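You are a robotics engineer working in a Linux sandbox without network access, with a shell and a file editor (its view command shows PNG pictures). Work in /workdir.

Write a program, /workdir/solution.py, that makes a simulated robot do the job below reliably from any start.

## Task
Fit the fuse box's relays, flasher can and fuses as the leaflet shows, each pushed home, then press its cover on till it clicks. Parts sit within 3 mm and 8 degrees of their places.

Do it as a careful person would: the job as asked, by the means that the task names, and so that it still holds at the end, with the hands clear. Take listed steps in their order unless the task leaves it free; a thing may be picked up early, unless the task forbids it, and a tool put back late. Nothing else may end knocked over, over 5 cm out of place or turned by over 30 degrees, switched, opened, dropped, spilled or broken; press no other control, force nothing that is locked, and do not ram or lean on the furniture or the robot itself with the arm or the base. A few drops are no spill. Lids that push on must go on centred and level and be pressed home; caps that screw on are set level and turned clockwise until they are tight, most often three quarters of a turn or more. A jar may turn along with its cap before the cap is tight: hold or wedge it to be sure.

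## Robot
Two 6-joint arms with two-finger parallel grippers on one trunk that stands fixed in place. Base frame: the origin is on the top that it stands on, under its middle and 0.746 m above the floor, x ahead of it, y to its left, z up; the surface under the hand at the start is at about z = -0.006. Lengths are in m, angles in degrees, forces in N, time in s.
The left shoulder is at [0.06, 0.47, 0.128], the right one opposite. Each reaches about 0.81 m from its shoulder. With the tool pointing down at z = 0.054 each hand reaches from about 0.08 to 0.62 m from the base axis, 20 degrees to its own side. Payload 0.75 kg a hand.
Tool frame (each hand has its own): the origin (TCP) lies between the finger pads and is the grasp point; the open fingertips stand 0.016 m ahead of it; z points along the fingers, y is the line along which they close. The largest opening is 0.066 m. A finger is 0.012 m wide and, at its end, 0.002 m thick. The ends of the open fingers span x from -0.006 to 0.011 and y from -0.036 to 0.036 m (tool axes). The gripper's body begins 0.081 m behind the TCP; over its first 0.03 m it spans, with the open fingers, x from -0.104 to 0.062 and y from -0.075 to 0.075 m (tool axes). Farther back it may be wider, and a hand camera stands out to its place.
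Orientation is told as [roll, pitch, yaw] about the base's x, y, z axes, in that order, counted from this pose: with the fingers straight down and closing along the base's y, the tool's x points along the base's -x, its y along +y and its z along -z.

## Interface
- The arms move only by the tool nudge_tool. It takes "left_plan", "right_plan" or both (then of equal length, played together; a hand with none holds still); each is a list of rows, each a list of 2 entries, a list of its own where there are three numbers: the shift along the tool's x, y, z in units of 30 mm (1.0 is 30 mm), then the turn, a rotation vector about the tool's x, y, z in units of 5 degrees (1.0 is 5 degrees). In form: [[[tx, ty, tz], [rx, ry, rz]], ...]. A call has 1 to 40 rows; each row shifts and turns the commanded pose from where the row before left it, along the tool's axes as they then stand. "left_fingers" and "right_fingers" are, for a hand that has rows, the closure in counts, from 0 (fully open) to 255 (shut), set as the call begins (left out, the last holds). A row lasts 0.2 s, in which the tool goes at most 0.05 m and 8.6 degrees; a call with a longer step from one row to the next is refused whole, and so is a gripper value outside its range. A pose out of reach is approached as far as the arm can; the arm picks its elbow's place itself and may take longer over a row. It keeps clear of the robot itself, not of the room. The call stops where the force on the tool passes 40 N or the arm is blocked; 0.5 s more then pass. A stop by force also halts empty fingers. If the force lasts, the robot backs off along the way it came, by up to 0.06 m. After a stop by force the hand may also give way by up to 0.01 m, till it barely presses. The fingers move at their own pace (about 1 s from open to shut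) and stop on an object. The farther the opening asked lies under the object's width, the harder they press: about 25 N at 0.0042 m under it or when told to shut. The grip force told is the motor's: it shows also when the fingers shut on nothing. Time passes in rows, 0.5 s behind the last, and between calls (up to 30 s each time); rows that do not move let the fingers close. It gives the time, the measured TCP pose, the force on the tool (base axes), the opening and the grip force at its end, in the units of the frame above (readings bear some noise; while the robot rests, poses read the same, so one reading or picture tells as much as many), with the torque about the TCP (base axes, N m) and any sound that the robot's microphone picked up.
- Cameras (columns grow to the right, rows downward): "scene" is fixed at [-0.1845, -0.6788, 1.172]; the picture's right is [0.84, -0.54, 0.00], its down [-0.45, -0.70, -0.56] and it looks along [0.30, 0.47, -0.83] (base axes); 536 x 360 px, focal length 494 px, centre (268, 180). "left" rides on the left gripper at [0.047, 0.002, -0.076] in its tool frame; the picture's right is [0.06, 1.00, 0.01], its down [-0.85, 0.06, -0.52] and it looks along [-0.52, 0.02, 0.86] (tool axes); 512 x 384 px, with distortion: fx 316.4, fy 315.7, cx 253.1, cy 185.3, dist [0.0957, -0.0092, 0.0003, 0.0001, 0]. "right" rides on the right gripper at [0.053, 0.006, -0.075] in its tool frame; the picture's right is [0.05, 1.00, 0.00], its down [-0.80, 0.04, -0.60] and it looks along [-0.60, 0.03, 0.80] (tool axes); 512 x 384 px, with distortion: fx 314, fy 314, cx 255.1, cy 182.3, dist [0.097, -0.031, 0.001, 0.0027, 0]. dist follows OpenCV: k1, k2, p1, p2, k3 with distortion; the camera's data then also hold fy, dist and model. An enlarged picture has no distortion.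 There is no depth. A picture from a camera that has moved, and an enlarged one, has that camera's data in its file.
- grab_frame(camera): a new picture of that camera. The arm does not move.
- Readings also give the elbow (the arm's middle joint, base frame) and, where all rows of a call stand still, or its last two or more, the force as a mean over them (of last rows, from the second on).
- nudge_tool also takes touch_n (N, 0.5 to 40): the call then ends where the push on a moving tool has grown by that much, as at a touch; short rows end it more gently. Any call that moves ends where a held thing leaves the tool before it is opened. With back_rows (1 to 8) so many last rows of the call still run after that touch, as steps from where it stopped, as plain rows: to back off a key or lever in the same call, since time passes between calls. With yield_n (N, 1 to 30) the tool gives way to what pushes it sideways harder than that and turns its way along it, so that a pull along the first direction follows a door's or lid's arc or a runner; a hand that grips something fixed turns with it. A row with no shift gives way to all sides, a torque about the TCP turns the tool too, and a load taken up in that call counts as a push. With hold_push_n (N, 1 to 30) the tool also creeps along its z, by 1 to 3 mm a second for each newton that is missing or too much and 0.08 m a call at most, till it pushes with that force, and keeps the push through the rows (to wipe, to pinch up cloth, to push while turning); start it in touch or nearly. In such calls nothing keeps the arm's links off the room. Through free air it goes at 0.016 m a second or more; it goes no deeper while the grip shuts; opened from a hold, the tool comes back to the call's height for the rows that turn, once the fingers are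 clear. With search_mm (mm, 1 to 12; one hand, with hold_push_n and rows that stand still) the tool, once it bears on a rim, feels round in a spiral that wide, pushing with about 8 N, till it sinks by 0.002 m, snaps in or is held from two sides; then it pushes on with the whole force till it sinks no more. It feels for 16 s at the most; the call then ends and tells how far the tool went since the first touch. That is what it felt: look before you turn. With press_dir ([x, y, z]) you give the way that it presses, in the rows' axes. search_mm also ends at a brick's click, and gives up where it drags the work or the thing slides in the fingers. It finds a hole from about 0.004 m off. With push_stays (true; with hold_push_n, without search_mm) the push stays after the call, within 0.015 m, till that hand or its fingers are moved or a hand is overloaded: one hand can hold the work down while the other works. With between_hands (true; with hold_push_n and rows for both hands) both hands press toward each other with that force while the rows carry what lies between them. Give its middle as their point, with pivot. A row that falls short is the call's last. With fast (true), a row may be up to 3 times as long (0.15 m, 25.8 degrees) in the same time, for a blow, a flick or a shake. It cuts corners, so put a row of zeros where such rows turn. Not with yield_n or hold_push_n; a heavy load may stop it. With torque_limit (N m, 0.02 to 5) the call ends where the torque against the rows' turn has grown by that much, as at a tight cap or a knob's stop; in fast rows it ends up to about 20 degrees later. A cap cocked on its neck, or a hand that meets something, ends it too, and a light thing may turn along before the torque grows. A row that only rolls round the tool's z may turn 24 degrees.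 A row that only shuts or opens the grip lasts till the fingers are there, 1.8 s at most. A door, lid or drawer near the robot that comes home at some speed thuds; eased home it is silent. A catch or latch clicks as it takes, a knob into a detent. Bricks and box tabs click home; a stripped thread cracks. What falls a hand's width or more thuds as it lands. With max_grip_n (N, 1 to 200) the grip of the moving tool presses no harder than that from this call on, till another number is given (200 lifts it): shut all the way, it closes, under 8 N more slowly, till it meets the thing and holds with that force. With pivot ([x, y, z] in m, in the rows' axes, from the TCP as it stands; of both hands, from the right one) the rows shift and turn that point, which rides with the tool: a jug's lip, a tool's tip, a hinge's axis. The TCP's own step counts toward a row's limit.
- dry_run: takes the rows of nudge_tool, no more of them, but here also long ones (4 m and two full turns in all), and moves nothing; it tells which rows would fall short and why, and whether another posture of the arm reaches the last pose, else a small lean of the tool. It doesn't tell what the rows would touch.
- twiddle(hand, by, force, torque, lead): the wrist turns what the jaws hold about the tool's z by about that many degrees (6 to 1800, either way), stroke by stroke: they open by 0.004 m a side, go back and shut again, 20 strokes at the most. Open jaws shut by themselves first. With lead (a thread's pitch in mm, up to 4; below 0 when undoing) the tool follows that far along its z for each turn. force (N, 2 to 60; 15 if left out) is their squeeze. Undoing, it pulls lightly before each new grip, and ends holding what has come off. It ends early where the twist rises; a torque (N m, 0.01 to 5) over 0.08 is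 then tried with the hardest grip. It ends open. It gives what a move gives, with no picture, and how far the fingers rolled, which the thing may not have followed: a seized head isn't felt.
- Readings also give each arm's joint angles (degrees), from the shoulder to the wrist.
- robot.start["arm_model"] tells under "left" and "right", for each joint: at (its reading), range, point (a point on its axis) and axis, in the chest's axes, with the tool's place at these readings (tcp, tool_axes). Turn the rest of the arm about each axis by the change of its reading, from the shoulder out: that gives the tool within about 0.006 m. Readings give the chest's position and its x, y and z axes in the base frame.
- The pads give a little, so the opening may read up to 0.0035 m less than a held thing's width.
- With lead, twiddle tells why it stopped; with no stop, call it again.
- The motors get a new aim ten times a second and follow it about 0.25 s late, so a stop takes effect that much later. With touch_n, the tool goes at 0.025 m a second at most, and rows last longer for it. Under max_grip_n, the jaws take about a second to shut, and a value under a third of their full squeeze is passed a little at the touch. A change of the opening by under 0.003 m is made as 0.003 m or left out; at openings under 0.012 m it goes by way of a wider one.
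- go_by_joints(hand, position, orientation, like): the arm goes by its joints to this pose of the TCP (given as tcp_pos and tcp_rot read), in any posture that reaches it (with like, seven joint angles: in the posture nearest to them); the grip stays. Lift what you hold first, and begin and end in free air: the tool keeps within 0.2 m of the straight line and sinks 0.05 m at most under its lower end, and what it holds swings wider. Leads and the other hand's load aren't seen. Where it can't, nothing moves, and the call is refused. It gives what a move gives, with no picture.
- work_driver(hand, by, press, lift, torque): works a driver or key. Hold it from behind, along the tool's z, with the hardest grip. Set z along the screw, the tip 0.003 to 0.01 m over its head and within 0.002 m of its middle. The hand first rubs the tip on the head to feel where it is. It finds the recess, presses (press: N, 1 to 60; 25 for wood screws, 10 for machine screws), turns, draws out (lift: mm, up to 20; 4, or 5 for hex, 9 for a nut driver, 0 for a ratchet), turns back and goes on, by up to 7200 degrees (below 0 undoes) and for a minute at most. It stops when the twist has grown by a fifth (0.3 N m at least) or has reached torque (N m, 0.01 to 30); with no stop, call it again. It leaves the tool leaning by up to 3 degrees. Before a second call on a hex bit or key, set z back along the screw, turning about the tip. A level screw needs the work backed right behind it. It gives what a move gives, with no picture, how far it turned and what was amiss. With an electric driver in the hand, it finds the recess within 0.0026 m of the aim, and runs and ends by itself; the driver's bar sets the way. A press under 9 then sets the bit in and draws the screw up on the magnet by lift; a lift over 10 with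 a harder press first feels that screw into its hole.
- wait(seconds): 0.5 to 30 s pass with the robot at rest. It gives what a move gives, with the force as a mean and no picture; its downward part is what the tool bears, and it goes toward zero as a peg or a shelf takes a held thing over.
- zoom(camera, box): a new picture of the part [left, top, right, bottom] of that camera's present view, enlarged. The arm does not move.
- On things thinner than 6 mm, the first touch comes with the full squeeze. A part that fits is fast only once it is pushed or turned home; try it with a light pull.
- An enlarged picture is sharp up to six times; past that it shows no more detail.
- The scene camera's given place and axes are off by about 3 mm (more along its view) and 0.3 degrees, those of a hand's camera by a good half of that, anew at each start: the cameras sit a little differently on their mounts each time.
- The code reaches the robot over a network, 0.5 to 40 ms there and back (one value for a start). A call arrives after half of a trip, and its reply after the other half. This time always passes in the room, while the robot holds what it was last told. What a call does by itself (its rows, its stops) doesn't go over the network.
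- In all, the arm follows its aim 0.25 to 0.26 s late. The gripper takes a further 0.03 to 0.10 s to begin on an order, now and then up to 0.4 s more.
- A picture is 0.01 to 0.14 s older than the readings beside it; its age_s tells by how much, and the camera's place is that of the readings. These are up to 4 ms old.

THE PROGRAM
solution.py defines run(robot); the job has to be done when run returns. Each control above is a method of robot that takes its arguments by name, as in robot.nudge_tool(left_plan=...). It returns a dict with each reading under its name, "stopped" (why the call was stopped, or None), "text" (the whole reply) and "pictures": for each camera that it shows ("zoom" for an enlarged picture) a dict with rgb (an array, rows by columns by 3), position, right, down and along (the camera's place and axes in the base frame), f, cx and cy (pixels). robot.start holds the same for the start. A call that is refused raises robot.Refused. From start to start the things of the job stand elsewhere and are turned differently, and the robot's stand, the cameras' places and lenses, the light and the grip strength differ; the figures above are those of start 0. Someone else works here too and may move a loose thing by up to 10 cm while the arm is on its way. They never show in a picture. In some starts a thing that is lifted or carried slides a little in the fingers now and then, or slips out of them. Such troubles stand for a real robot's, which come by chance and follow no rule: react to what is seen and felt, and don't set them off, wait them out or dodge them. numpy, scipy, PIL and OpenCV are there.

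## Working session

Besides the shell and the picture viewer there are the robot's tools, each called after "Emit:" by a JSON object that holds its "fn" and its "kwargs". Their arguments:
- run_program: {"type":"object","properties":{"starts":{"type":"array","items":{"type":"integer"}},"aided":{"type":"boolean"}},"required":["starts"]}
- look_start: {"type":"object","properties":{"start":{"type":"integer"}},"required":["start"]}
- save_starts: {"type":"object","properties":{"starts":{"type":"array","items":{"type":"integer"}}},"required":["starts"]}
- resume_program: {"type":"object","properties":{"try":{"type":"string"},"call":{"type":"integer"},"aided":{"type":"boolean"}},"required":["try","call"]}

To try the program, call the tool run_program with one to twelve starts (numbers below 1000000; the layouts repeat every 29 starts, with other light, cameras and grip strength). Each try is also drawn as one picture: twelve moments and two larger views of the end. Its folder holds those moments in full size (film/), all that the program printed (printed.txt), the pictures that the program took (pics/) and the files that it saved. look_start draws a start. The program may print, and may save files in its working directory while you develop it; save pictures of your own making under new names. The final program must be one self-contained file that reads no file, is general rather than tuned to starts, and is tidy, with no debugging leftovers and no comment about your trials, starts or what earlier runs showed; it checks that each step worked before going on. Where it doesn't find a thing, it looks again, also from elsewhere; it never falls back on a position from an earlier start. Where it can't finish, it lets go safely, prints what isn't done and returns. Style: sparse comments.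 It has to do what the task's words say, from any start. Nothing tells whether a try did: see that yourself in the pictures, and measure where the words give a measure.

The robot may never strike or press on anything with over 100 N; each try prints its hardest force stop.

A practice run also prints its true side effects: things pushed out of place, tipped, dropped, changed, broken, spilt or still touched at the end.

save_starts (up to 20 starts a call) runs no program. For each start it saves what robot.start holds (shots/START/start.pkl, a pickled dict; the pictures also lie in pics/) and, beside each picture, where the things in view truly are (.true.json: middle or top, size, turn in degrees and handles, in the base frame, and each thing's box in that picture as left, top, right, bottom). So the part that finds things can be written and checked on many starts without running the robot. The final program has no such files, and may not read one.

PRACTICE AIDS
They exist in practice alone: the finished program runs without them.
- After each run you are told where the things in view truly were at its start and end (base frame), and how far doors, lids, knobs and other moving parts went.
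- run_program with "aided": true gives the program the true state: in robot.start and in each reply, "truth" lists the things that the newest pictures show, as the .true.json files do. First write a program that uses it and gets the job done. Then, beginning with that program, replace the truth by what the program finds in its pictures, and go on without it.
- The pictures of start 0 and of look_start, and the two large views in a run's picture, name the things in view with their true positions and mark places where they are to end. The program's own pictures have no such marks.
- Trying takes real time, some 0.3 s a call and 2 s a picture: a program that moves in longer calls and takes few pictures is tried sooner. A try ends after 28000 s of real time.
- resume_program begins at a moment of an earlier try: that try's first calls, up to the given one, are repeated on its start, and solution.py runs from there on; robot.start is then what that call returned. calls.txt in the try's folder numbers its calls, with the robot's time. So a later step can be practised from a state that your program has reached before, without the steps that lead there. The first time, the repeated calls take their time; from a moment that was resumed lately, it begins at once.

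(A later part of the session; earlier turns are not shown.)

```bash
cd /workdir && cat src/e_room.py src/f_box.py src/g_part.py
```

```text
# ---------------------------------------------------------------- getting about

MAST = np.array([(0, 0, 0.015, 0.05), (0, 0, 0.055, 0.034)]
                + [(-0.012 - 0.15 * t, 0, 0.095 + 0.47 * t, 0.023) for t in np.linspace(0, 1, 20)])
CLUTTER = 0.07  # height of the loose things on the table
MARGIN = 0.015


class Room:
    """What the arms have to keep clear of, and ways round it."""

    def __init__(self):
        self.table = 0.0
        self.back = 0.44  # until the leaflet is found, anything tall may stand behind this
        self.leaflet = None
        self.dice = np.random.default_rng(0)

    def clearance(self, arm, q, other=None):
        """Least distance of the arm, its fingertips aside, from the room, from itself and from the other arm."""
        balls, n = arm.balls(q), len(HAND_BALLS)
        x, y, z = np.moveaxis(balls, -1, 0)
        spheres = MAST if other is None else np.r_[MAST, np.c_[arm.other.balls(other), BALL_RADII]]
        gaps = (norm(balls[..., None, :] - spheres[:, :3]) - spheres[:, 3]).min(-1)
        rear = np.maximum(0.87 * (self.back - x) + 0.5 * (z - self.table), z - self.table - 0.27)
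        if self.leaflet is not None:
            frame, half = self.leaflet
            outside = np.abs(apply(inv(frame), balls)) - half
            gaps = np.minimum(gaps, norm(outside.clip(0)) + outside.max(-1).clip(None, 0))
            rear = np.where(np.abs(y - frame[1, 3]) < 0.38, 1, rear)
        gaps = np.minimum(gaps, rear) - BALL_RADII
        low = z[..., 3:-2] - BALL_RADII[3:-2] - self.table - CLUTTER / 2
        own = norm(balls[..., :n, None, :] - balls[..., None, -7:, :]) - BALL_RADII[:n, None] - BALL_RADII[-7:]
        return np.min([gaps.min(-1), low.min(-1), own.min((-1, -2))], axis=0)

    def headroom(self, arm, q):
        """Height of the fingertips and their load over the loose things."""
        _, wrist, axes = chain(arm.side, q + arm.offsets)
        return wrist[..., 2] + axes[..., 2, 2] * (HAND + TIP[2] + (arm.load.hang if arm.load else 0)) - self.table - CLUTTER

    def travel(self, arm, goal, gap=None):
        """Moves by the joints, straight if that is clear and else by way of other postures."""
        def room(q):
            return np.minimum(self.clearance(arm, q, arm.other.q), self.headroom(arm, q) + MARGIN)

        def clear(a, b):
            path = np.linspace(a, b, 3 + int(np.abs(a - b).max() / 2.5))
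            allowed = [room(end) - 0.003 + 0.0005 * np.abs(path - end).max(1) for end in (arm.q, goal)]
            return np.all(room(path) >= np.minimum(np.min(allowed, axis=0), MARGIN))

        if self.clearance(arm, goal, arm.other.q) < min(self.clearance(arm, goal), MARGIN) - 1e-6 and not arm.other.load:
            self.park(arm.other)
        for attempt in range(400):
            spread = min(attempt / 40, 1.5) * np.array([15, 12, 12, 10, 15, 40])
            lift = min(attempt, 8) * np.array([0, -1.5, 0, 0, 1.5, 0])
            vias = [arm.q + t * (goal - arm.q) + lift + spread * self.dice.normal(size=6)
                    for t in ((), (0.5,), (0.15, 0.85))[attempt and 2 - attempt % 2]]
            route = [arm.q, *np.clip(np.reshape(vias, (-1, 6)), JOINT_LOW, JOINT_HIGH), goal]
            if all(clear(a, b) for a, b in zip(route, route[1:])):
                ease = min(0.3, 2.0 / max(np.abs(goal - route[-2])[:3].max(), 1))
                if attempt > 4: log("travel attempts", attempt)  #dbg
                return arm.steer(route[1:-1] + [goal + ease * (route[-2] - goal), goal], gap)
            if attempt == 12 and not arm.other.load and not self.parked(arm.other):
                self.park(arm.other)
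        raise Trouble(f"no clear way for the {arm.side} arm")

    def above(self, arm, T, hang=0.0):
        """A pose over T that clears the loose things, leaning outward if the arm needs that to reach it."""
        tip = apply(T, TIP)
        rise = shift(Z * max(self.table + CLUTTER + hang + 0.005 - tip[2], 0.04))
        outward = unit(np.cross(tip - SHOULDER[arm.side], Z))
        poses = [rise @ turn(outward * lean, tip) @ T for lean in (0, 5, 10, 15, 20, -5, -10, -20)]
        return next((P for P in poses if within_range(arm.joints(P))), None)

    def strain(self, arm, poses):
        """How awkward these tool poses are for an arm: 0 is easy, infinite is impossible."""
        q = np.array([arm.joints(T) for T in poses if T is not None])
        if len(q) < len(poses) or not within_range(q) or np.ptp(q, axis=0).max() > 60:
            return np.inf
        room = self.clearance(arm, q).min()
        edge = np.minimum(q - JOINT_LOW, JOINT_HIGH - q).min(0)
        return np.inf if room < 0.002 else 2 * max(1 - room / 0.025, 0) + np.clip(1 - edge / [5, 5, 20, 5, 8, 8], 0, 1).sum()

    def rest(self, arm):
        side = np.sign(SHOULDER[arm.side][1])
        return arm.joints(pose(rot(Z * -30 * side) @ DOWN, (0.26, 0.35 * side, 0.22)))

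    def parked(self, arm):
        return np.abs(arm.q - self.rest(arm))[:5].max() < 8

    def park(self, arm):
        if not self.parked(arm):
            goal = self.rest(arm)
            goal[5] = np.clip(arm.q[5], -100, 100)
            self.travel(arm, goal, WIDE)

    def viewpoints(self, arm, target, distance, sights, spot=-0.2):
        """Clear postures in which the camera sees the target along one of these lines of sight."""
        ray = arm.mount[:3, :3] @ unit([0, spot, 1])
        found = []
        for sight, yaw in itertools.product(sights, range(0, 360, 20)):
            axes = swing(-Z, sight) @ rot(Z * yaw) @ DOWN @ swing(ray, Z)
            q = arm.joints(pose(axes, target - axes @ (arm.mount[:3, 3] + ray * distance)))
            if within_range(q) and abs(q[3]) < 80:
                found.append(q)
        found = np.reshape(found, (-1, 6))
        return found[(self.clearance(arm, found) > 2 * MARGIN) & (self.headroom(arm, found) > 0.01)]

    def visit(self, arm, target, distances, sights, spot=-0.2):
        """Goes to the nearest such posture; False where there is none."""
        for distance in distances:
            found = self.viewpoints(arm, target, distance, sights, spot)
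            if len(found):
                self.travel(arm, found[norm((found - arm.q) * [1, 1, 1, 1, 1, 0.5]).argmin()], WIDE)
                return True
        return False


def sight_lines(tilts, headings=range(0, 360, 45)):
    return [rot(Z * h) @ rot(-Y * tilt) @ -Z for tilt in tilts for h in (headings if tilt else [0])]


# ---------------------------------------------------------------- the box, and the arms' true geometry

class Box:
    def __init__(self):
        self.T = self.seen = None
        self.scale, self.fitted = 0.96, {}

    def shape(self, spacing=4.0):
        return box_shape(self.scale, self.fitted, spacing)

    def seat(self, seat):
        return self.seen @ shift((-Z * LEDGE if seat is None else np.r_[SEATS[seat], 0]) * self.scale * MM)

    def corners(self):
        return apply(self.T, np.array(list(itertools.product((-107, 107), (-51, 51), (-30, 0)))) * self.scale * MM)

    def search(self, view, middle, table):
        """The best fit anywhere within 0.2 m of a place."""
        deck = shift(np.r_[middle[:2], table + BOX_HEIGHT * self.scale * MM])
        coarse, fine = self.shape(9), self.shape()
        plan = view.facing(deck, (0.3, 0.3), 900)
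        poses = [shift(Z * dz) @ deck @ turn(Z * yaw) for yaw in range(0, 360, 4) for dz in (-0.012, 0.012)]
        guesses = [T for _, T, _ in slide(plan, coarse, poses, 0.2, 0.003, 6)]
        return max((refine(view, fine, T @ turn(Z * flip), belief(0.03, 5), 0.006, rounds=7)
                    for T in guesses for flip in (0, 180)), key=lambda fit: fit.score)

    def match(self, view, reach, turns=(0,), prior=belief(0.02, 4)):
        """The best fit near the place where the box is thought to be."""
        shape = self.shape()
        guesses = slide(view, shape, [self.T @ turn(Z * yaw) for yaw in turns], reach, 0.002, 3)
        return max((refine(view, shape, T, prior, 0.004, self.T, 6) for _, T, _ in guesses), key=lambda fit: fit.score)

    def follow(self, view, reach=0.008):
        """Updates the box's pose from a picture; False if it isn't about where it was."""
        fit = self.match(view, reach, (-2, 0, 2), belief([0.003, 0.003, 0.0005], [0.2, 0.2, 1.5]))
        show(view, [(self.shape(), fit.T)], f"box {fit.score:.2f} n{len(fit.support)} {dv(fit.T, self.T).round(1)}")  #dbg
        if fit.score > 0.5:
            self.T = pose(rot(Z * heading(fit.T[:, 0])), np.r_[fit.T[:2, 3], self.T[2, 3]])
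            self.seen = fit.T
        return fit.score > 0.5


def fit_fingers(arm, view, prior):
    """Where an arm's fingers are in a picture, in that arm's tool frame."""
    view = view.within(arm.tool)
    view.hidden, view.channels = 0 * view.hidden, {}
    shape = finger_shape(arm.gap)
    guess = slide(view, shape, [np.eye(4)], 0.005, 0.0005, 1)[0][1]
    return refine(view, shape, guess, prior, 0.001, anchor=np.eye(4))


class Calibration:
    """Finds joint offsets, camera mounts and the box's pose and size from views of the box and the fingers."""

    def __init__(self, arms, box):
        self.arms, self.box, self.first = arms, box, box.T
        self.sightings, self.fingers = [], []
        self.x = np.zeros(7 + 12 * len(arms))
        self.spread = np.r_[[100] * 3, 0.1, 0.1, 30, 3, np.tile([3] * 6 + [2] * 3 + [0.25] * 3, len(arms))]

    def unpack(self, x):
        level = pose(rot(Z * heading(self.first[:, 0])), self.first[:3, 3])
        arms = {arm: (v[:6], arm.bracket @ pose(rot(v[9:]), v[6:9] * MM)) for arm, v in zip(self.arms, x[7:].reshape(-1, 12))}
        return shift(x[:3] * MM) @ level @ turn(x[3:6]), 0.96 + x[6] / 100, arms

    def misfit(self, x):
        T, scale, arms = self.unpack(x)
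        rows = []
        for arm, q, seen in self.sightings:
            offsets, mount = arms[arm]
            found = forward(arm.side, q + offsets) @ mount @ pose(seen, seen[:3, 3] * scale)
            rows.append(deviation(found, T) / np.repeat([0.6 * MM, 0.005], 3))
        for arm, seen in self.fingers:
            rows.append(deviation(seen, inv(arms[arm][1]), TIP) / [0.5 * MM, 0.4 * MM, 1.5 * MM, 0.02, 0.02, 0.006])
        return np.array(rows)

    def add(self, arm, view, fit):
        seen = inv(view.camera) @ fit.T
        self.sightings.append((arm, arm.q, pose(seen, seen[:3, 3] / self.box.scale)))
        fingers = fit_fingers(arm, view, belief(0.002, 0.3))
        if fingers.score > 0.6 and len(fingers.support) > 70:
            self.fingers.append((arm, inv(arm.mount) @ fingers.T))
        for robust in (0, 1, 1):
            rows = self.misfit(self.x)
            weight = 1 / np.sqrt(1 + robust * (rows ** 2).sum(1, keepdims=True) / 25)
            J = np.array([((self.misfit(self.x + d) - rows) * weight).ravel() / 0.01 for d in np.eye(len(self.x)) * 0.01])
            self.x -= np.linalg.solve(J @ J.T + np.diag(self.spread ** -2.0), J @ (rows * weight).ravel() + self.x / self.spread ** 2)
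        self.box.T, self.box.scale, arms = self.unpack(self.x)
        for arm, (offsets, mount) in arms.items():
            arm.offsets, arm.mount = offsets.copy(), mount


def find_box(room, arms, box):
    spots = [(0.24, -0.07), (0.24, 0.1), (0.24, -0.25), (0.12, 0.0), (0.38, -0.1), (0.36, 0.2), (0.15, 0.25), (0.12, -0.2)]
    for x, y in spots:
        arm, target = arms[y < 0], np.array([x, y, room.table])
        if room.visit(arm, target, (0.36, 0.32, 0.28), sight_lines((0, 15)), -0.15):
            view = arm.look()
            fit = box.search(view, target, room.table)
            show(view, [(box.shape(), fit.T)], f"find box {fit.score:.2f}")  #dbg
            if fit.score > 0.5:
                box.T = fit.T
                return arm, view, fit
    raise Trouble("the fuse box wasn't found")


def calibrate(room, arms, box):
    arm, view, fit = find_box(room, arms, box)
    calibration = Calibration(arms, box)
    calibration.add(arm, view, fit)
    for arm in (arm, arm.other):
        room.park(arm.other)
        pool = np.vstack([room.viewpoints(arm, box.T[:3, 3], d, sight_lines((0, 25, 45)), -0.25) for d in (0.2, 0.25, 0.31)])
        traits = np.c_[pool[:, :5] * [2, 1, 0.7, 1, 1], 35 * np.cos(np.radians(pool[:, 5])), 35 * np.sin(np.radians(pool[:, 5]))]
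        chosen = [norm(traits - traits.mean(0)).argmin()]
        while len(chosen) < min(13, len(pool)):
            chosen.append(norm(traits[:, None] - traits[chosen]).min(1).argmax())
        good = 0
        for k in chosen[:1] + sorted(chosen[1:8], key=lambda k: pool[k, 5]) + chosen[8:]:
            room.travel(arm, pool[k], WIDE)
            view = arm.look(np.r_[box.corners(), apply(arm.tool, [Y * 0.04, -Y * 0.04])], 0.03 if good < 2 else 0.008)
            fit = box.match(view, 0.06, range(-12, 13, 3)) if good < 2 else box.match(view, 0.015, (-2, 0, 2))
            show(view, [(box.shape(), fit.T)], f"calib {fit.score:.2f} {np.array(apart(fit.T, box.T)) * [1000, 1]}")  #dbg
            if fit.score > 0.55:
                calibration.add(arm, view, fit)
                good += 1
            if good == 8:
                break
        if good < 4:
            raise Trouble(f"the {arm.side} hand's camera doesn't make out the box")
    box.seen = box.T
    room.table = box.T[2, 3] - BOX_HEIGHT * box.scale * MM
    log("calib", calibration.x[:7], calibration.x[7:19], calibration.x[19:], "rms", calibration.misfit(calibration.x)[:len(calibration.sightings)].std(0), len(calibration.fingers), calibration.misfit(calibration.x)[len(calibration.sightings):].std(0), "box", box.T[:3, 3] * 1000, heading(box.T[:, 0]), box.scale, room.table)  #dbg


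# ---------------------------------------------------------------- parts

def grasp(point, approach, closing):
    """The tool pose with the fingertips at a point."""
    return pose(np.c_[np.cross(closing, approach), closing, approach], point) @ shift(-TIP)


class Part:
    """T is its pose where it lies. In a hand, held is its pose in the tool frame and end is where it is held from."""

    def __init__(self, kind, scale):
        self.kind, self.unit, self.shape = kind, scale * MM, part_shape(kind, scale)
        self.hang = 0.05 if kind == "cover" else 0.025
        self.colour = self.T = self.held = self.end = None
        self.across = Y if kind == "cover" else X

    @property
    def middle(self):
        return apply(self.T, self.shape.centre)

    def width(self, closing):
        return self.unit * (14 if self.kind == "cover" else 6.8 if self.kind == "fuse" and abs(closing[0]) > 0.7 else 28)

    def corners(self, T):
        return apply(T, np.vstack(self.shape.corners[:1 if self.kind == "cover" else None]))

    def grasps(self, end):
        """Tool poses in the part's frame that hold it from its 'head', its 'foot' or its 'side'."""
        height = HEIGHT[self.kind]
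        if end == "side":
            middle, depth = {"fuse": (9.5, 3.4), "relay": (12.5, 4), "can": (16, 4)}[self.kind]
            ways = [(Z * middle + way * depth, way, np.cross(Z, way)) for way in (-self.across, self.across)]
        elif end == "head":
            ways = [(Z * (height - (13 if self.kind == "cover" else 11)), -Z, self.across)]
        else:
            ways = [(Z * (height - 16), Z, self.across)]
        return [grasp(point * self.unit, approach, sign * closing) for point, approach, closing in ways for sign in (1, -1)]

    def upper_end(self):
        """The end that faces up where it lies; this settles across which faces a hand takes it over."""
        up = self.T[2, :3]
        if abs(up[2]) > 0.7:
            return "head" if up[2] > 0 else "foot"
        self.across = rot(Z * (heading(up) if self.kind == "can" else 90 * round(heading(up) / 90))) @ X
        return "side"

    def resting_poses(self, place, yaws, rare=False):
        """Poses on a level surface, with the middle over a place on it."""
        attitudes, poses = [rot(Y * {"fuse": 87, "relay": 90, "can": 92, "cover": 0}[self.kind])], []
        if rare:
            rolls = range(20, 180, 20) if self.kind == "can" else [90]
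            attitudes = [rot(Y * 90) @ rot(Z * roll) for roll in rolls] + [np.eye(3)] + [rot(X * 180)] * (self.kind != "fuse")
        for R in attitudes:
            low = ((np.vstack(self.shape.corners) - self.shape.centre) @ R[2]).min()
            poses += [pose(rot(Z * yaw) @ R, place - Z * low) @ shift(-self.shape.centre) for yaw in yaws]
        return poses
```

```bash
cd /workdir && cat src/h_hands.py src/dev.py src/t4.py src/t5.py build.py
```

```text
# ---------------------------------------------------------------- handling

class Lost(Trouble):
    """A thing isn't where it was."""


class Hands:
    """Picks parts up, passes them from hand to hand until one holds them by the head, and pushes them home."""

    def __init__(self, room, arms, box):
        self.room, self.arms, self.box = room, arms, box

    def seating(self, arm, seat, held):
        """The easier way round to set a part that is held so into a seat: its strain and its yaw."""
        def strain(yaw):
            T = self.box.seat(seat) @ turn(Z * yaw) @ inv(held)
            return self.room.strain(arm, [T, shift(Z * 0.04) @ T, self.room.above(arm, T, 0.03)])
        return min((strain(yaw), yaw) for yaw in (0, 180))

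    def routes(self, part, seat):
        """The effort left from each (arm, end held), and the end to be taken next."""
        ends = ("head", "foot", "side")
        left = {(arm, end): (np.inf, None) for arm in self.arms for end in ends}
        for arm in self.arms:
            left[arm, "head"] = self.seating(arm, seat, inv(part.grasps("head")[0]))[0], None
        for _, (arm, end), then in itertools.product(range(3), list(left), ends):
            effort = left[arm.other, then][0] + (1.2 if "side" in (end, then) else 1.6)
            if then != end and effort < left[arm, end][0]:
                left[arm, end] = effort, then
        return left

    def next_end(self, routes, arm, end, approach):
        """Effort and end for the other hand, given the direction (in the part) from which this one holds."""
        if end != "side":
            return routes[arm, end]
        return min((routes[arm.other, then][0] + 1.2, then) for then, sign in (("head", 1), ("foot", -1))
                   if sign * approach[2] > -0.25)

    def plan_pick(self, part, seat):
        end, routes, options = part.upper_end(), self.routes(part, seat), []
        tilts = (0, 12, -12, 25, -25, 38, -38, 50, -50)[:9 if end == "side" else 5]
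        for arm, base, tilt, lean in itertools.product(self.arms, part.grasps(end), tilts, (0, 5, -5)):
            grip = base @ turn(Y * tilt, TIP) @ turn(X * lean, TIP)
            T = self.off_table(part.T @ grip, part)
            if T[2, 2] > -0.5:
                continue
            if end == "head" and routes[arm, end][1] is None or part.kind == "cover":
                effort, then = self.seating(arm, seat, inv(grip))[0], None
            else:
                effort, then = self.next_end(routes, arm, end, grip[:3, 2])
            effort += abs(tilt) / 35 + abs(lean) / 5 + 0.2 * (grip[2, 0] * (1 if then == "head" else -1) < -0.5)
            if effort < min(options, default=(np.inf,))[0]:
                before = T @ shift(-Z * 0.025)
                effort += self.room.strain(arm, [T, before, self.room.above(arm, before, part.hang)])
                options.append((effort, len(options), arm, grip))
        effort, _, arm, grip = min(options, default=(np.inf,) * 4)
        if effort == np.inf:
            raise Trouble(f"no hand can take the {part.kind} where it lies")
        log("plan", arm.side, end, effort, grip[:3, 2], grip[:3, 0], {(a.side[0], e): (round(v[0], 1), v[1]) for (a, e), v in routes.items() if e == "head"})  #dbg
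        return arm, grip

    def off_table(self, T, part):
        lowest = apply(T, np.r_[finger_corners(0.03, 1)[0], finger_corners(0.03, -1)[0]] * MM)[:, 2].min()
        return shift(Z * max(part.corners(part.T)[:, 2].min() + 0.6 * MM - lowest, 0)) @ T

    def move_in(self, arm, T, tolerance):
        """Glides to a pose, and once more if it came to rest too far off."""
        for _ in range(3):
            arm.glide(T, 0.05)
            rep(arm, T, "  in")  #dbg
            if np.all(np.abs(deviation(inv(T) @ arm.tool, np.eye(4), TIP)[:3]) < np.array(tolerance) * MM):
                break

    def grip(self, arm, part, T, end):
        """Shuts the fingers on a part that is at T; they centre it and turn it square."""
        arm.fingers(0)
        held = inv(arm.tool) @ T
        closing = np.cross(Z, part.across) if end == "side" else part.across
        if not -0.0045 < arm.gap - part.width(closing) < 0.003:
            raise Trouble(f"the {arm.side} hand missed the {part.kind}")
        closing = held[:3, :3] @ closing
        held = turn(rotvec(swing(closing * np.sign(closing[1]), Y)), TIP) @ held
        part.held, part.end = shift(-Y * apply(held, Z * apply(inv(held), TIP)[2])[1]) @ held, end
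        arm.load, arm.other.load = part, None

    def feel(self, arm):
        part = arm.load
        if arm.gap < part.width(part.held[1, :3]) * 0.5:
            arm.load = None
            raise Lost(f"the {part.kind} slipped out of the {arm.side} hand")

    def check_hold(self, arm, prior=belief([0.001, 0.0005, 0.001], [1.5, 2, 1])):
        """Measures how the part sits in the fingers; gives how far its foot has shifted."""
        self.feel(arm)
        part = arm.load
        view = arm.look(part.corners(arm.tool @ part.held), 0.008).within(arm.tool)
        fit = refine(view, part.shape, part.held, prior, 0.002)
        slid = track(view, part.shape, part.held, belief([0.006, 0.0007, 0.006], [3, 15, 2]), 0.008,
                     [Y * angle for angle in range(-24, 25, 6)])
        show(view, [(part.shape, fit.T), (part.shape, slid.T)][:1 + (slid.score > fit.score + 0.06)], f"own {fit.score:.2f} {slid.score:.2f} {dv(fit.T, part.held).round(1)} {dv(slid.T, part.held).round(1)}")  #dbg
        fit = slid if slid.score > fit.score + 0.06 else fit
        if fit.score < 0.3:
            raise Trouble(f"the {part.kind} can't be made out in the {arm.side} hand")
        moved, part.held = apart(fit.T, part.held)[0], fit.T
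        return moved

    def pick(self, part, seat):
        TAG[0] = "pick"  #dbg
        arm, grip = self.plan_pick(part, seat)
        opening = part.width(grip[:3, 1]) + 0.014
        before = self.off_table(part.T @ grip, part) @ shift(-Z * 0.025)
        self.room.travel(arm, arm.joints(self.room.above(arm, before)), opening + 0.01)
        for reach in (0.012, 0.004):
            view = arm.look(part.corners(part.T), 0.006 + reach)
            fit = track(view, part.shape, part.T, belief([0.005, 0.005, 0.002], [1.5, 1.5, 4]), reach, (-4 * Z, 0 * Z, 4 * Z))
            show(view, [(part.shape, fit.T)], f"pre {fit.score:.2f} {dv(fit.T, part.T, part.shape.centre).round(1)}")  #dbg
            if fit.score < 0.45:
                raise Lost(f"the {part.kind} isn't where it lay")
            part.T = fit.T
            T = self.off_table(part.T @ grip, part)
            if reach > 0.01:
                arm.glide(T @ shift(-Z * 0.025), gap=opening)
        self.move_in(arm, T, (2, 3, 1.2 if part.kind == "fuse" else 2.5))
        self.grip(arm, part, part.T, part.upper_end())
        arm.glide(T @ shift(-Z * 0.025))
        self.rise(arm)
        self.feel(arm)
        return arm

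    def rise(self, arm, gap=None):
        T = self.room.above(arm, arm.tool, arm.load.hang if arm.load else 0.0)
        if T is None:
            arm.steer([arm.q - [0, 12, 0, 0, 0, 0]], gap)
        else:
            arm.glide(T, 0.13, gap)

    def plan_meeting(self, giver, end):
        """Where to hold the part out, and the other hand's grip on it."""
        part, taker, options = giver.load, giver.other, []
        toward = -Y * np.sign(SHOULDER[giver.side][1])
        for grip in part.grasps(end):
            a, b = part.held[2, :3], grip[:3, 2]
            line = unit(a - b)
            down = unit(np.cross(line, np.cross(a + b + 0.01 * grip[:3, 0], line)))
            base = np.c_[-Z, toward, np.cross(-Z, toward)] @ np.c_[down, line, np.cross(down, line)].T
            rolls = range(0, 360, 30) if norm(a + b) < 0.5 else (0, 25, -25)
            for z, x, roll in itertools.product((0.115, 0.15, 0.19, 0.24), (0.26, 0.32), rolls):
                H = pose(rot(Y * roll) @ base, (x, 0, self.room.table + z))
                effort = 8 * z + abs(x - 0.26) * 4 + norm(a + b) * abs(wrap(roll)) / 100
                if effort < min(options, default=(np.inf,))[0]:
                    for arm, T in ((giver, H @ inv(part.held)), (taker, H @ grip)):
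                        effort += self.room.strain(arm, [T, T @ shift(-Z * 0.06)]) + 0.25 * (1 - T[2, 0])
                        effort += abs(arm.joints(T)[5] - arm.q[5]) / 1000
                    options.append((effort, len(options), H, grip))
        effort, _, H, grip = min(options)
        if effort == np.inf:
            raise Trouble("the hands can't meet")
        log("meet", end, effort, H[:3, 3], giver.joints(H @ inv(part.held)), taker.joints(H @ grip), self.room.clearance(taker, taker.joints(H @ grip), giver.joints(H @ inv(part.held))))  #dbg
        return H, grip

    def hand_over(self, giver, end):
        TAG[0] = "hand"  #dbg
        part, taker = giver.load, giver.other
        H, grip = self.plan_meeting(giver, end)
        self.room.travel(giver, giver.joints(H @ inv(part.held)))
        self.feel(giver)
        self.room.travel(taker, taker.joints(H @ grip @ shift(-Z * 0.06)), part.width(grip[:3, 1]) + 0.018)
        self.check_hold(giver, belief([0.002, 0.0005, 0.0015], [2, 4, 1.5]))
        H = giver.tool @ part.held
        taker.glide(H @ grip @ shift(-Z * 0.03))
        view = taker.look(part.corners(H))
        fit = track(view, part.shape, H, belief(0.001, 1), 0.006)
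        show(view, [(part.shape, fit.T)], f"taker {fit.score:.2f} {dv(fit.T, H, part.shape.centre).round(1)}")  #dbg
        H = fit.T if fit.score > 0.45 else H
        self.feel(giver)
        self.move_in(taker, H @ grip, (2, 2, 1.5))
        opening = giver.gap + 0.014
        self.grip(taker, part, H, end)
        giver.fingers(opening)
        giver.glide(giver.tool @ shift(-Z * 0.06))
        self.feel(taker)
        view = giver.look(part.corners(taker.tool @ part.held), 0.008).within(taker.tool)
        prior = belief([0.002, 0.002, 0.002], [2, 4, 15 if part.kind == "can" else 2])
        fit = track(view, part.shape, part.held, prior, 0.005, (-6 * Y, 0 * Y, 6 * Y))
        show(view, [(part.shape, fit.T)], f"giver {fit.score:.2f} {fit.share([BLADES]):.2f} {dv(fit.T, part.held, part.shape.centre).round(1)}")  #dbg
        if fit.score > 0.45:
            part.held = turn(rotvec(fit.T @ inv(part.held)), TIP) @ part.held
        return taker

    def bring(self, arm, seat):
        """Passes the part on until a hand holds it ready for its seat; gives that arm."""
        part = arm.load
        for _ in range(4):
            effort, end = self.next_end(self.routes(part, seat), arm, part.end, part.held[2, :3])
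            if end is None or effort == np.inf or part.kind == "cover":
                break
            arm = self.hand_over(arm, end)
        return arm

    def set_in(self, arm, seat):
        """Lowers the part until its blades, or the cover's rim, have entered; gives the tool's pose for home."""
        TAG[0] = "insert"  #dbg
        part, cover = arm.load, seat is None
        strain, yaw = self.seating(arm, seat, part.held)
        if strain == np.inf or part.end != "head":
            raise Trouble(f"the {arm.side} hand can't reach the seat")

        def over(height, nudge=(0, 0)):
            return self.box.seat(seat) @ shift(np.r_[nudge, height]) @ turn(Z * yaw) @ inv(part.held)

        entry = (LEDGE if cover else BLADE) * part.unit
        self.room.travel(arm, arm.joints(self.room.above(arm, over(0.03), part.hang)))
        self.feel(arm)
        view = arm.look(self.box.corners())
        view.hide(part.corners(arm.tool @ part.held), 0.003)
        if not self.box.follow(view) and not cover:
            raise Lost("the box isn't where it stood")
        for nudge in np.array([(0, 0), (0, 0), (1.3, 0), (-1.3, 0), (0, 1.5), (0, -1.5)]) * MM:
            self.check_hold(arm)
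            if deviation(arm.tool, over(0))[2] > 0.055:
                arm.glide(over(0.045, nudge))
            arm.glide(over(entry + 0.004, nudge), 0.05)
            rep(arm, over(entry + 0.004, nudge), "  low")  #dbg
            self.check_hold(arm)
            foot = apply(part.held, -Z * (0 if cover else entry))
            arm.trim(over(entry - 0.0005, nudge), foot, (0.4 * MM, 0.2) if cover else (0.6 * MM, 1.5))
            drop = deviation(over(entry - 0.005), arm.tool, foot)[2] / levers(arm.side, arm.q + arm.offsets, foot)[2, 1]
            arm.steer([arm.q + np.degrees(drop) * t * np.eye(6)[1] for t in (0.3, 0.6, 0.8, 1)], free=False)
            log("  entered", dv(arm.tool, over(0), foot), arm.force)  #dbg
            self.feel(arm)
            if deviation(arm.tool, over(0), foot)[2] > entry - 0.0025:
                arm.press(shift(-Z * 0.001) @ arm.tool, 4, foot)
                log("  again", dv(arm.tool, over(0), foot), arm.force)  #dbg
            if deviation(arm.tool, over(0), foot)[2] < entry - 0.0025:
                return over(0)
            arm.glide(shift(Z * 0.015) @ arm.tool)
        raise Trouble(f"the {part.kind} doesn't enter its seat")

    def push_home(self, arm, home):
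        """Presses harder and harder until the tool has stopped sinking; gives its height and whether it clicked."""
        point = apply(arm.load.held, np.zeros(3)) if arm.load else TIP
        start, clicked, force = arm.tool, False, 8
        height = first = deviation(start, home, point)[2]
        for _ in range(12):
            force = min(force + np.clip(32 - arm.force[2], -3, 6), 36)
            reply = arm.press(shift(Z * (height - first - 0.001)) @ start, force, point)
            clicked |= "click" in reply["text"].lower()
            sunk, height = height - deviation(arm.tool, home, point)[2], deviation(arm.tool, home, point)[2]
            log("  push", force, dv(arm.tool, home, point), arm.force, arm.gap, clicked)  #dbg
            if sunk < 0.4 * MM and arm.force[2] > (20 if clicked else 29):
                break
        arm.press(arm.tool, 1, point)
        return height, clicked

    def let_go(self, arm):
        arm.relax(arm.gap + 0.008)
        arm.load = None
        arm.glide(arm.tool @ shift(-Z * 0.02), 0.05)
        self.rise(arm, WIDE)


import pickle, time, os
np.set_printoptions(suppress=True, linewidth=250, precision=2)
MOVES, VIEWS, TAG, SHOWN, CALLS = [], [], [""], [0], [0, 0.0]
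def log(*a):
    with open("log.txt", "a") as f: print(f"[{CALLS[0]} {CALLS[1]:.0f}s]", *[round(x, 4) if isinstance(x, float) else x for x in a], file=f)
def keep_view(arm, view, picture):
    view.number = CALLS[0]
    VIEWS.append(dict(n=CALLS[0], tag=TAG[0], side=arm.side, jpg=cv2.imencode(".png", view.rgb)[1], f=picture["f"], cx=picture["cx"], cy=picture["cy"], camera=view.camera, hidden=np.packbits(view.hidden), tool=arm.tool, other=arm.other.tool, gap=arm.gap, ogap=arm.other.gap, truth=LAST.get("truth")))
def show(view, items, text="", marks=()):
    k = 1.5
    im = cv2.resize(view.rgb[..., ::-1].copy(), None, fx=k, fy=k, interpolation=cv2.INTER_CUBIC)
    im = (255 * (im / 255.) ** 0.7).astype(np.uint8)
    for (shape, T), col in zip(items, [(0, 255, 0), (0, 0, 255), (255, 255, 0), (255, 0, 255)] * 9):
        uv = view.outline(shape, T)[2]
        for u in (uv[view.shows(uv)] + 0.5) * k - 0.5:
            cv2.circle(im, tuple(np.round(u * 16).astype(int).tolist()), 14, col, -1, cv2.LINE_AA, 4)
    for m in marks: cv2.circle(im, tuple((view.project(m) * k).astype(int).tolist()), 14, (255, 0, 255), 1)
    text = f"{getattr(view, 'number', '')} {text}"
    cv2.putText(im, text, (3, 20), 0, 0.7, (0, 0, 0), 4); cv2.putText(im, text, (3, 20), 0, 0.7, (0, 255, 255), 2)
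    SHOWN[0] += 1; cv2.imwrite(f"v{SHOWN[0]:03d}.jpg", im); log(f"v{SHOWN[0]:03d}", text)
LAST = {}
class Counted:
    def __init__(self, robot): self.robot = robot; self.start = robot.start; self.Refused = robot.Refused
    def __getattr__(self, name):
        def call(**kw):
            CALLS[0] += 1; r = getattr(self.robot, name)(**kw); CALLS[1] = r.get("clock", CALLS[1]); LAST.clear(); LAST.update(r)
            for line in r["text"].splitlines():
                if "sound" in line.lower() or "microphone" in line.lower(): log("SOUND", line)
            return r
        return call
def dump():
    pickle.dump(dict(moves=MOVES, views=VIEWS), open("data.pkl", "wb")); log("cpu", time.process_time())
def devrun(job):
    def run(robot):
        try: job(Counted(robot))
        except BaseException:
            import traceback; log(traceback.format_exc()); raise
        finally: dump()
    return run


def load_state(robot,path):
    S=pickle.load(open(path,'rb')); arms=[]
    for side,(o,m,b,aim,lens) in zip(('left','right'),S['arms']):
        a=Arm.__new__(Arm); a.robot,a.side,a.offsets,a.mount,a.bracket,a.aim,a.lens,a.load=robot,side,o,m,b,aim,lens,None; a.bias=np.zeros(6); arms.append(a)
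    arms[0].other,arms[1].other=arms[1],arms[0]; r=robot.wait(seconds=0.5)
    for a in arms: a.read(r)
    room,box=Room(),Box(); box.T,box.scale=S['box']; box.seen=box.T; room.table=S['table']; box.fitted=S.get('fitted',{})
    return arms,room,box,S
def save_state(arms,room,box,name='state.pkl',**more):
    pickle.dump(dict(box=(box.T,box.scale),fitted=box.fitted,table=room.table,arms=[(a.offsets,a.mount,a.bracket,a.aim,a.lens) for a in arms],calls=CALLS[0],**more),open(name,'wb')); log('saved',name)
def dv(A,B,p=(0,0,0)): return deviation(A,B,p)*np.repeat([1000,57.3],3)
def rep(arm,T,t): log(t,arm.side,'err',dv(arm.tool,T,TIP),'F',arm.force,'lag',arm.aim-arm.q,'gap',arm.gap)


def run(robot):
    arms=[Arm(robot,s) for s in ('left','right')]; arms[0].other,arms[1].other=arms[1],arms[0]
    room,box=Room(),Box()
    calibrate(room,arms,box); save_state(arms,room,box); room.back=0.48
    A=arms[0]; C=pose(rot(Z*-81),(0.361,0.014,room.table)); TAG[0]='cover'
    for tilt,h,d in ((10,-60,0.3),(45,0,0.25),(45,-60,0.25),(58,-20,0.24)):
        if not room.visit(A,C[:3,3]+Z*0.03,(d,),sight_lines((tilt,),(h,)),-0.25): continue
        show(A.look(C[:3,3]+Z*0.03,0.11),[]); show(A.look(C[:3,3]+Z*0.052,0.035),[]); show(A.look(apply(C,[-0.095,-0.04,0.015]),0.03),[])
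    room.visit(A,apply(box.T,[-0.095,-0.04,0]),(0.2,),sight_lines((50,),(0,-20)),-0.25); show(A.look(apply(box.T,[-0.095,-0.04,-0.005]),0.02),[]);show(A.look(apply(box.T,[0,-0.044,-0.005]),0.03),[])
def seek(room,box,arms,kind,xy):
    A=arms[xy[1]<0]; part=Part(kind,box.scale); place=np.r_[xy,room.table]; TAG[0]='seek'
    room.visit(A,place,(0.25,0.3),sight_lines((0,15)),0)
    v=A.look(place+Z*0.02,0.06); g=slide(v,part.shape,part.resting_poses(place,range(0,360,6),False),0.015,0.001,5)
    f=max((refine(v,part.shape,T,belief([.01,.01,.002],[1,1,10]),0.002) for _,T,_ in g),key=lambda f:f.score); part.T=f.T; show(v,[(part.shape,f.T)],f'find {f.score:.2f} {apply(f.T,part.shape.centre)*1000}')
    return part
def run(robot):
    arms,room,box,S=load_state(robot,'/workdir/runs/014_start9/state.pkl'); room.back=0.5; H=Hands(room,arms,box)
    for kind,xy,seat in (('relay',(0.379,-0.27),0),('relay',(0.284,-0.336),4),('can',(0.204,-0.294),3),('fuse',(0.055,0.093),5),('fuse',(0.161,-0.147),13),('fuse',(0.451,-0.003),6),('cover',(0.363,0.014),None)):
        part=seek(room,box,arms,kind,xy); A=H.bring(H.pick(part,seat),seat); save_state(arms,room,box,f'state{seat}.pkl',held=part.held)
        log('home',H.push_home(A,H.set_in(A,seat))); H.let_go(A)
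        if seat is not None: box.fitted[seat]=kind
        box.follow(A.look())
import sys,glob,re
# build.py [final | extra.py]
arg=sys.argv[1] if len(sys.argv)>1 else ''
parts=[open(f).read() for f in sorted(glob.glob('/workdir/src/[a-z]_*.py'))]
if arg=='final':
    s=''.join(l for l in ''.join(parts).splitlines(True) if '#dbg' not in l).rstrip()+'\n'
else:
    s=parts[0]+open('/workdir/src/dev.py').read()+''.join(parts[1:])
    open('/workdir/tmp/lib.py','w').write(s)
    s+=(open(arg).read() if arg else '')+'\nrun = devrun(run)\n'
open('/workdir/solution.py','w').write(s); compile(s,'solution.py','exec'); print(len(s.splitlines()),'lines')
```

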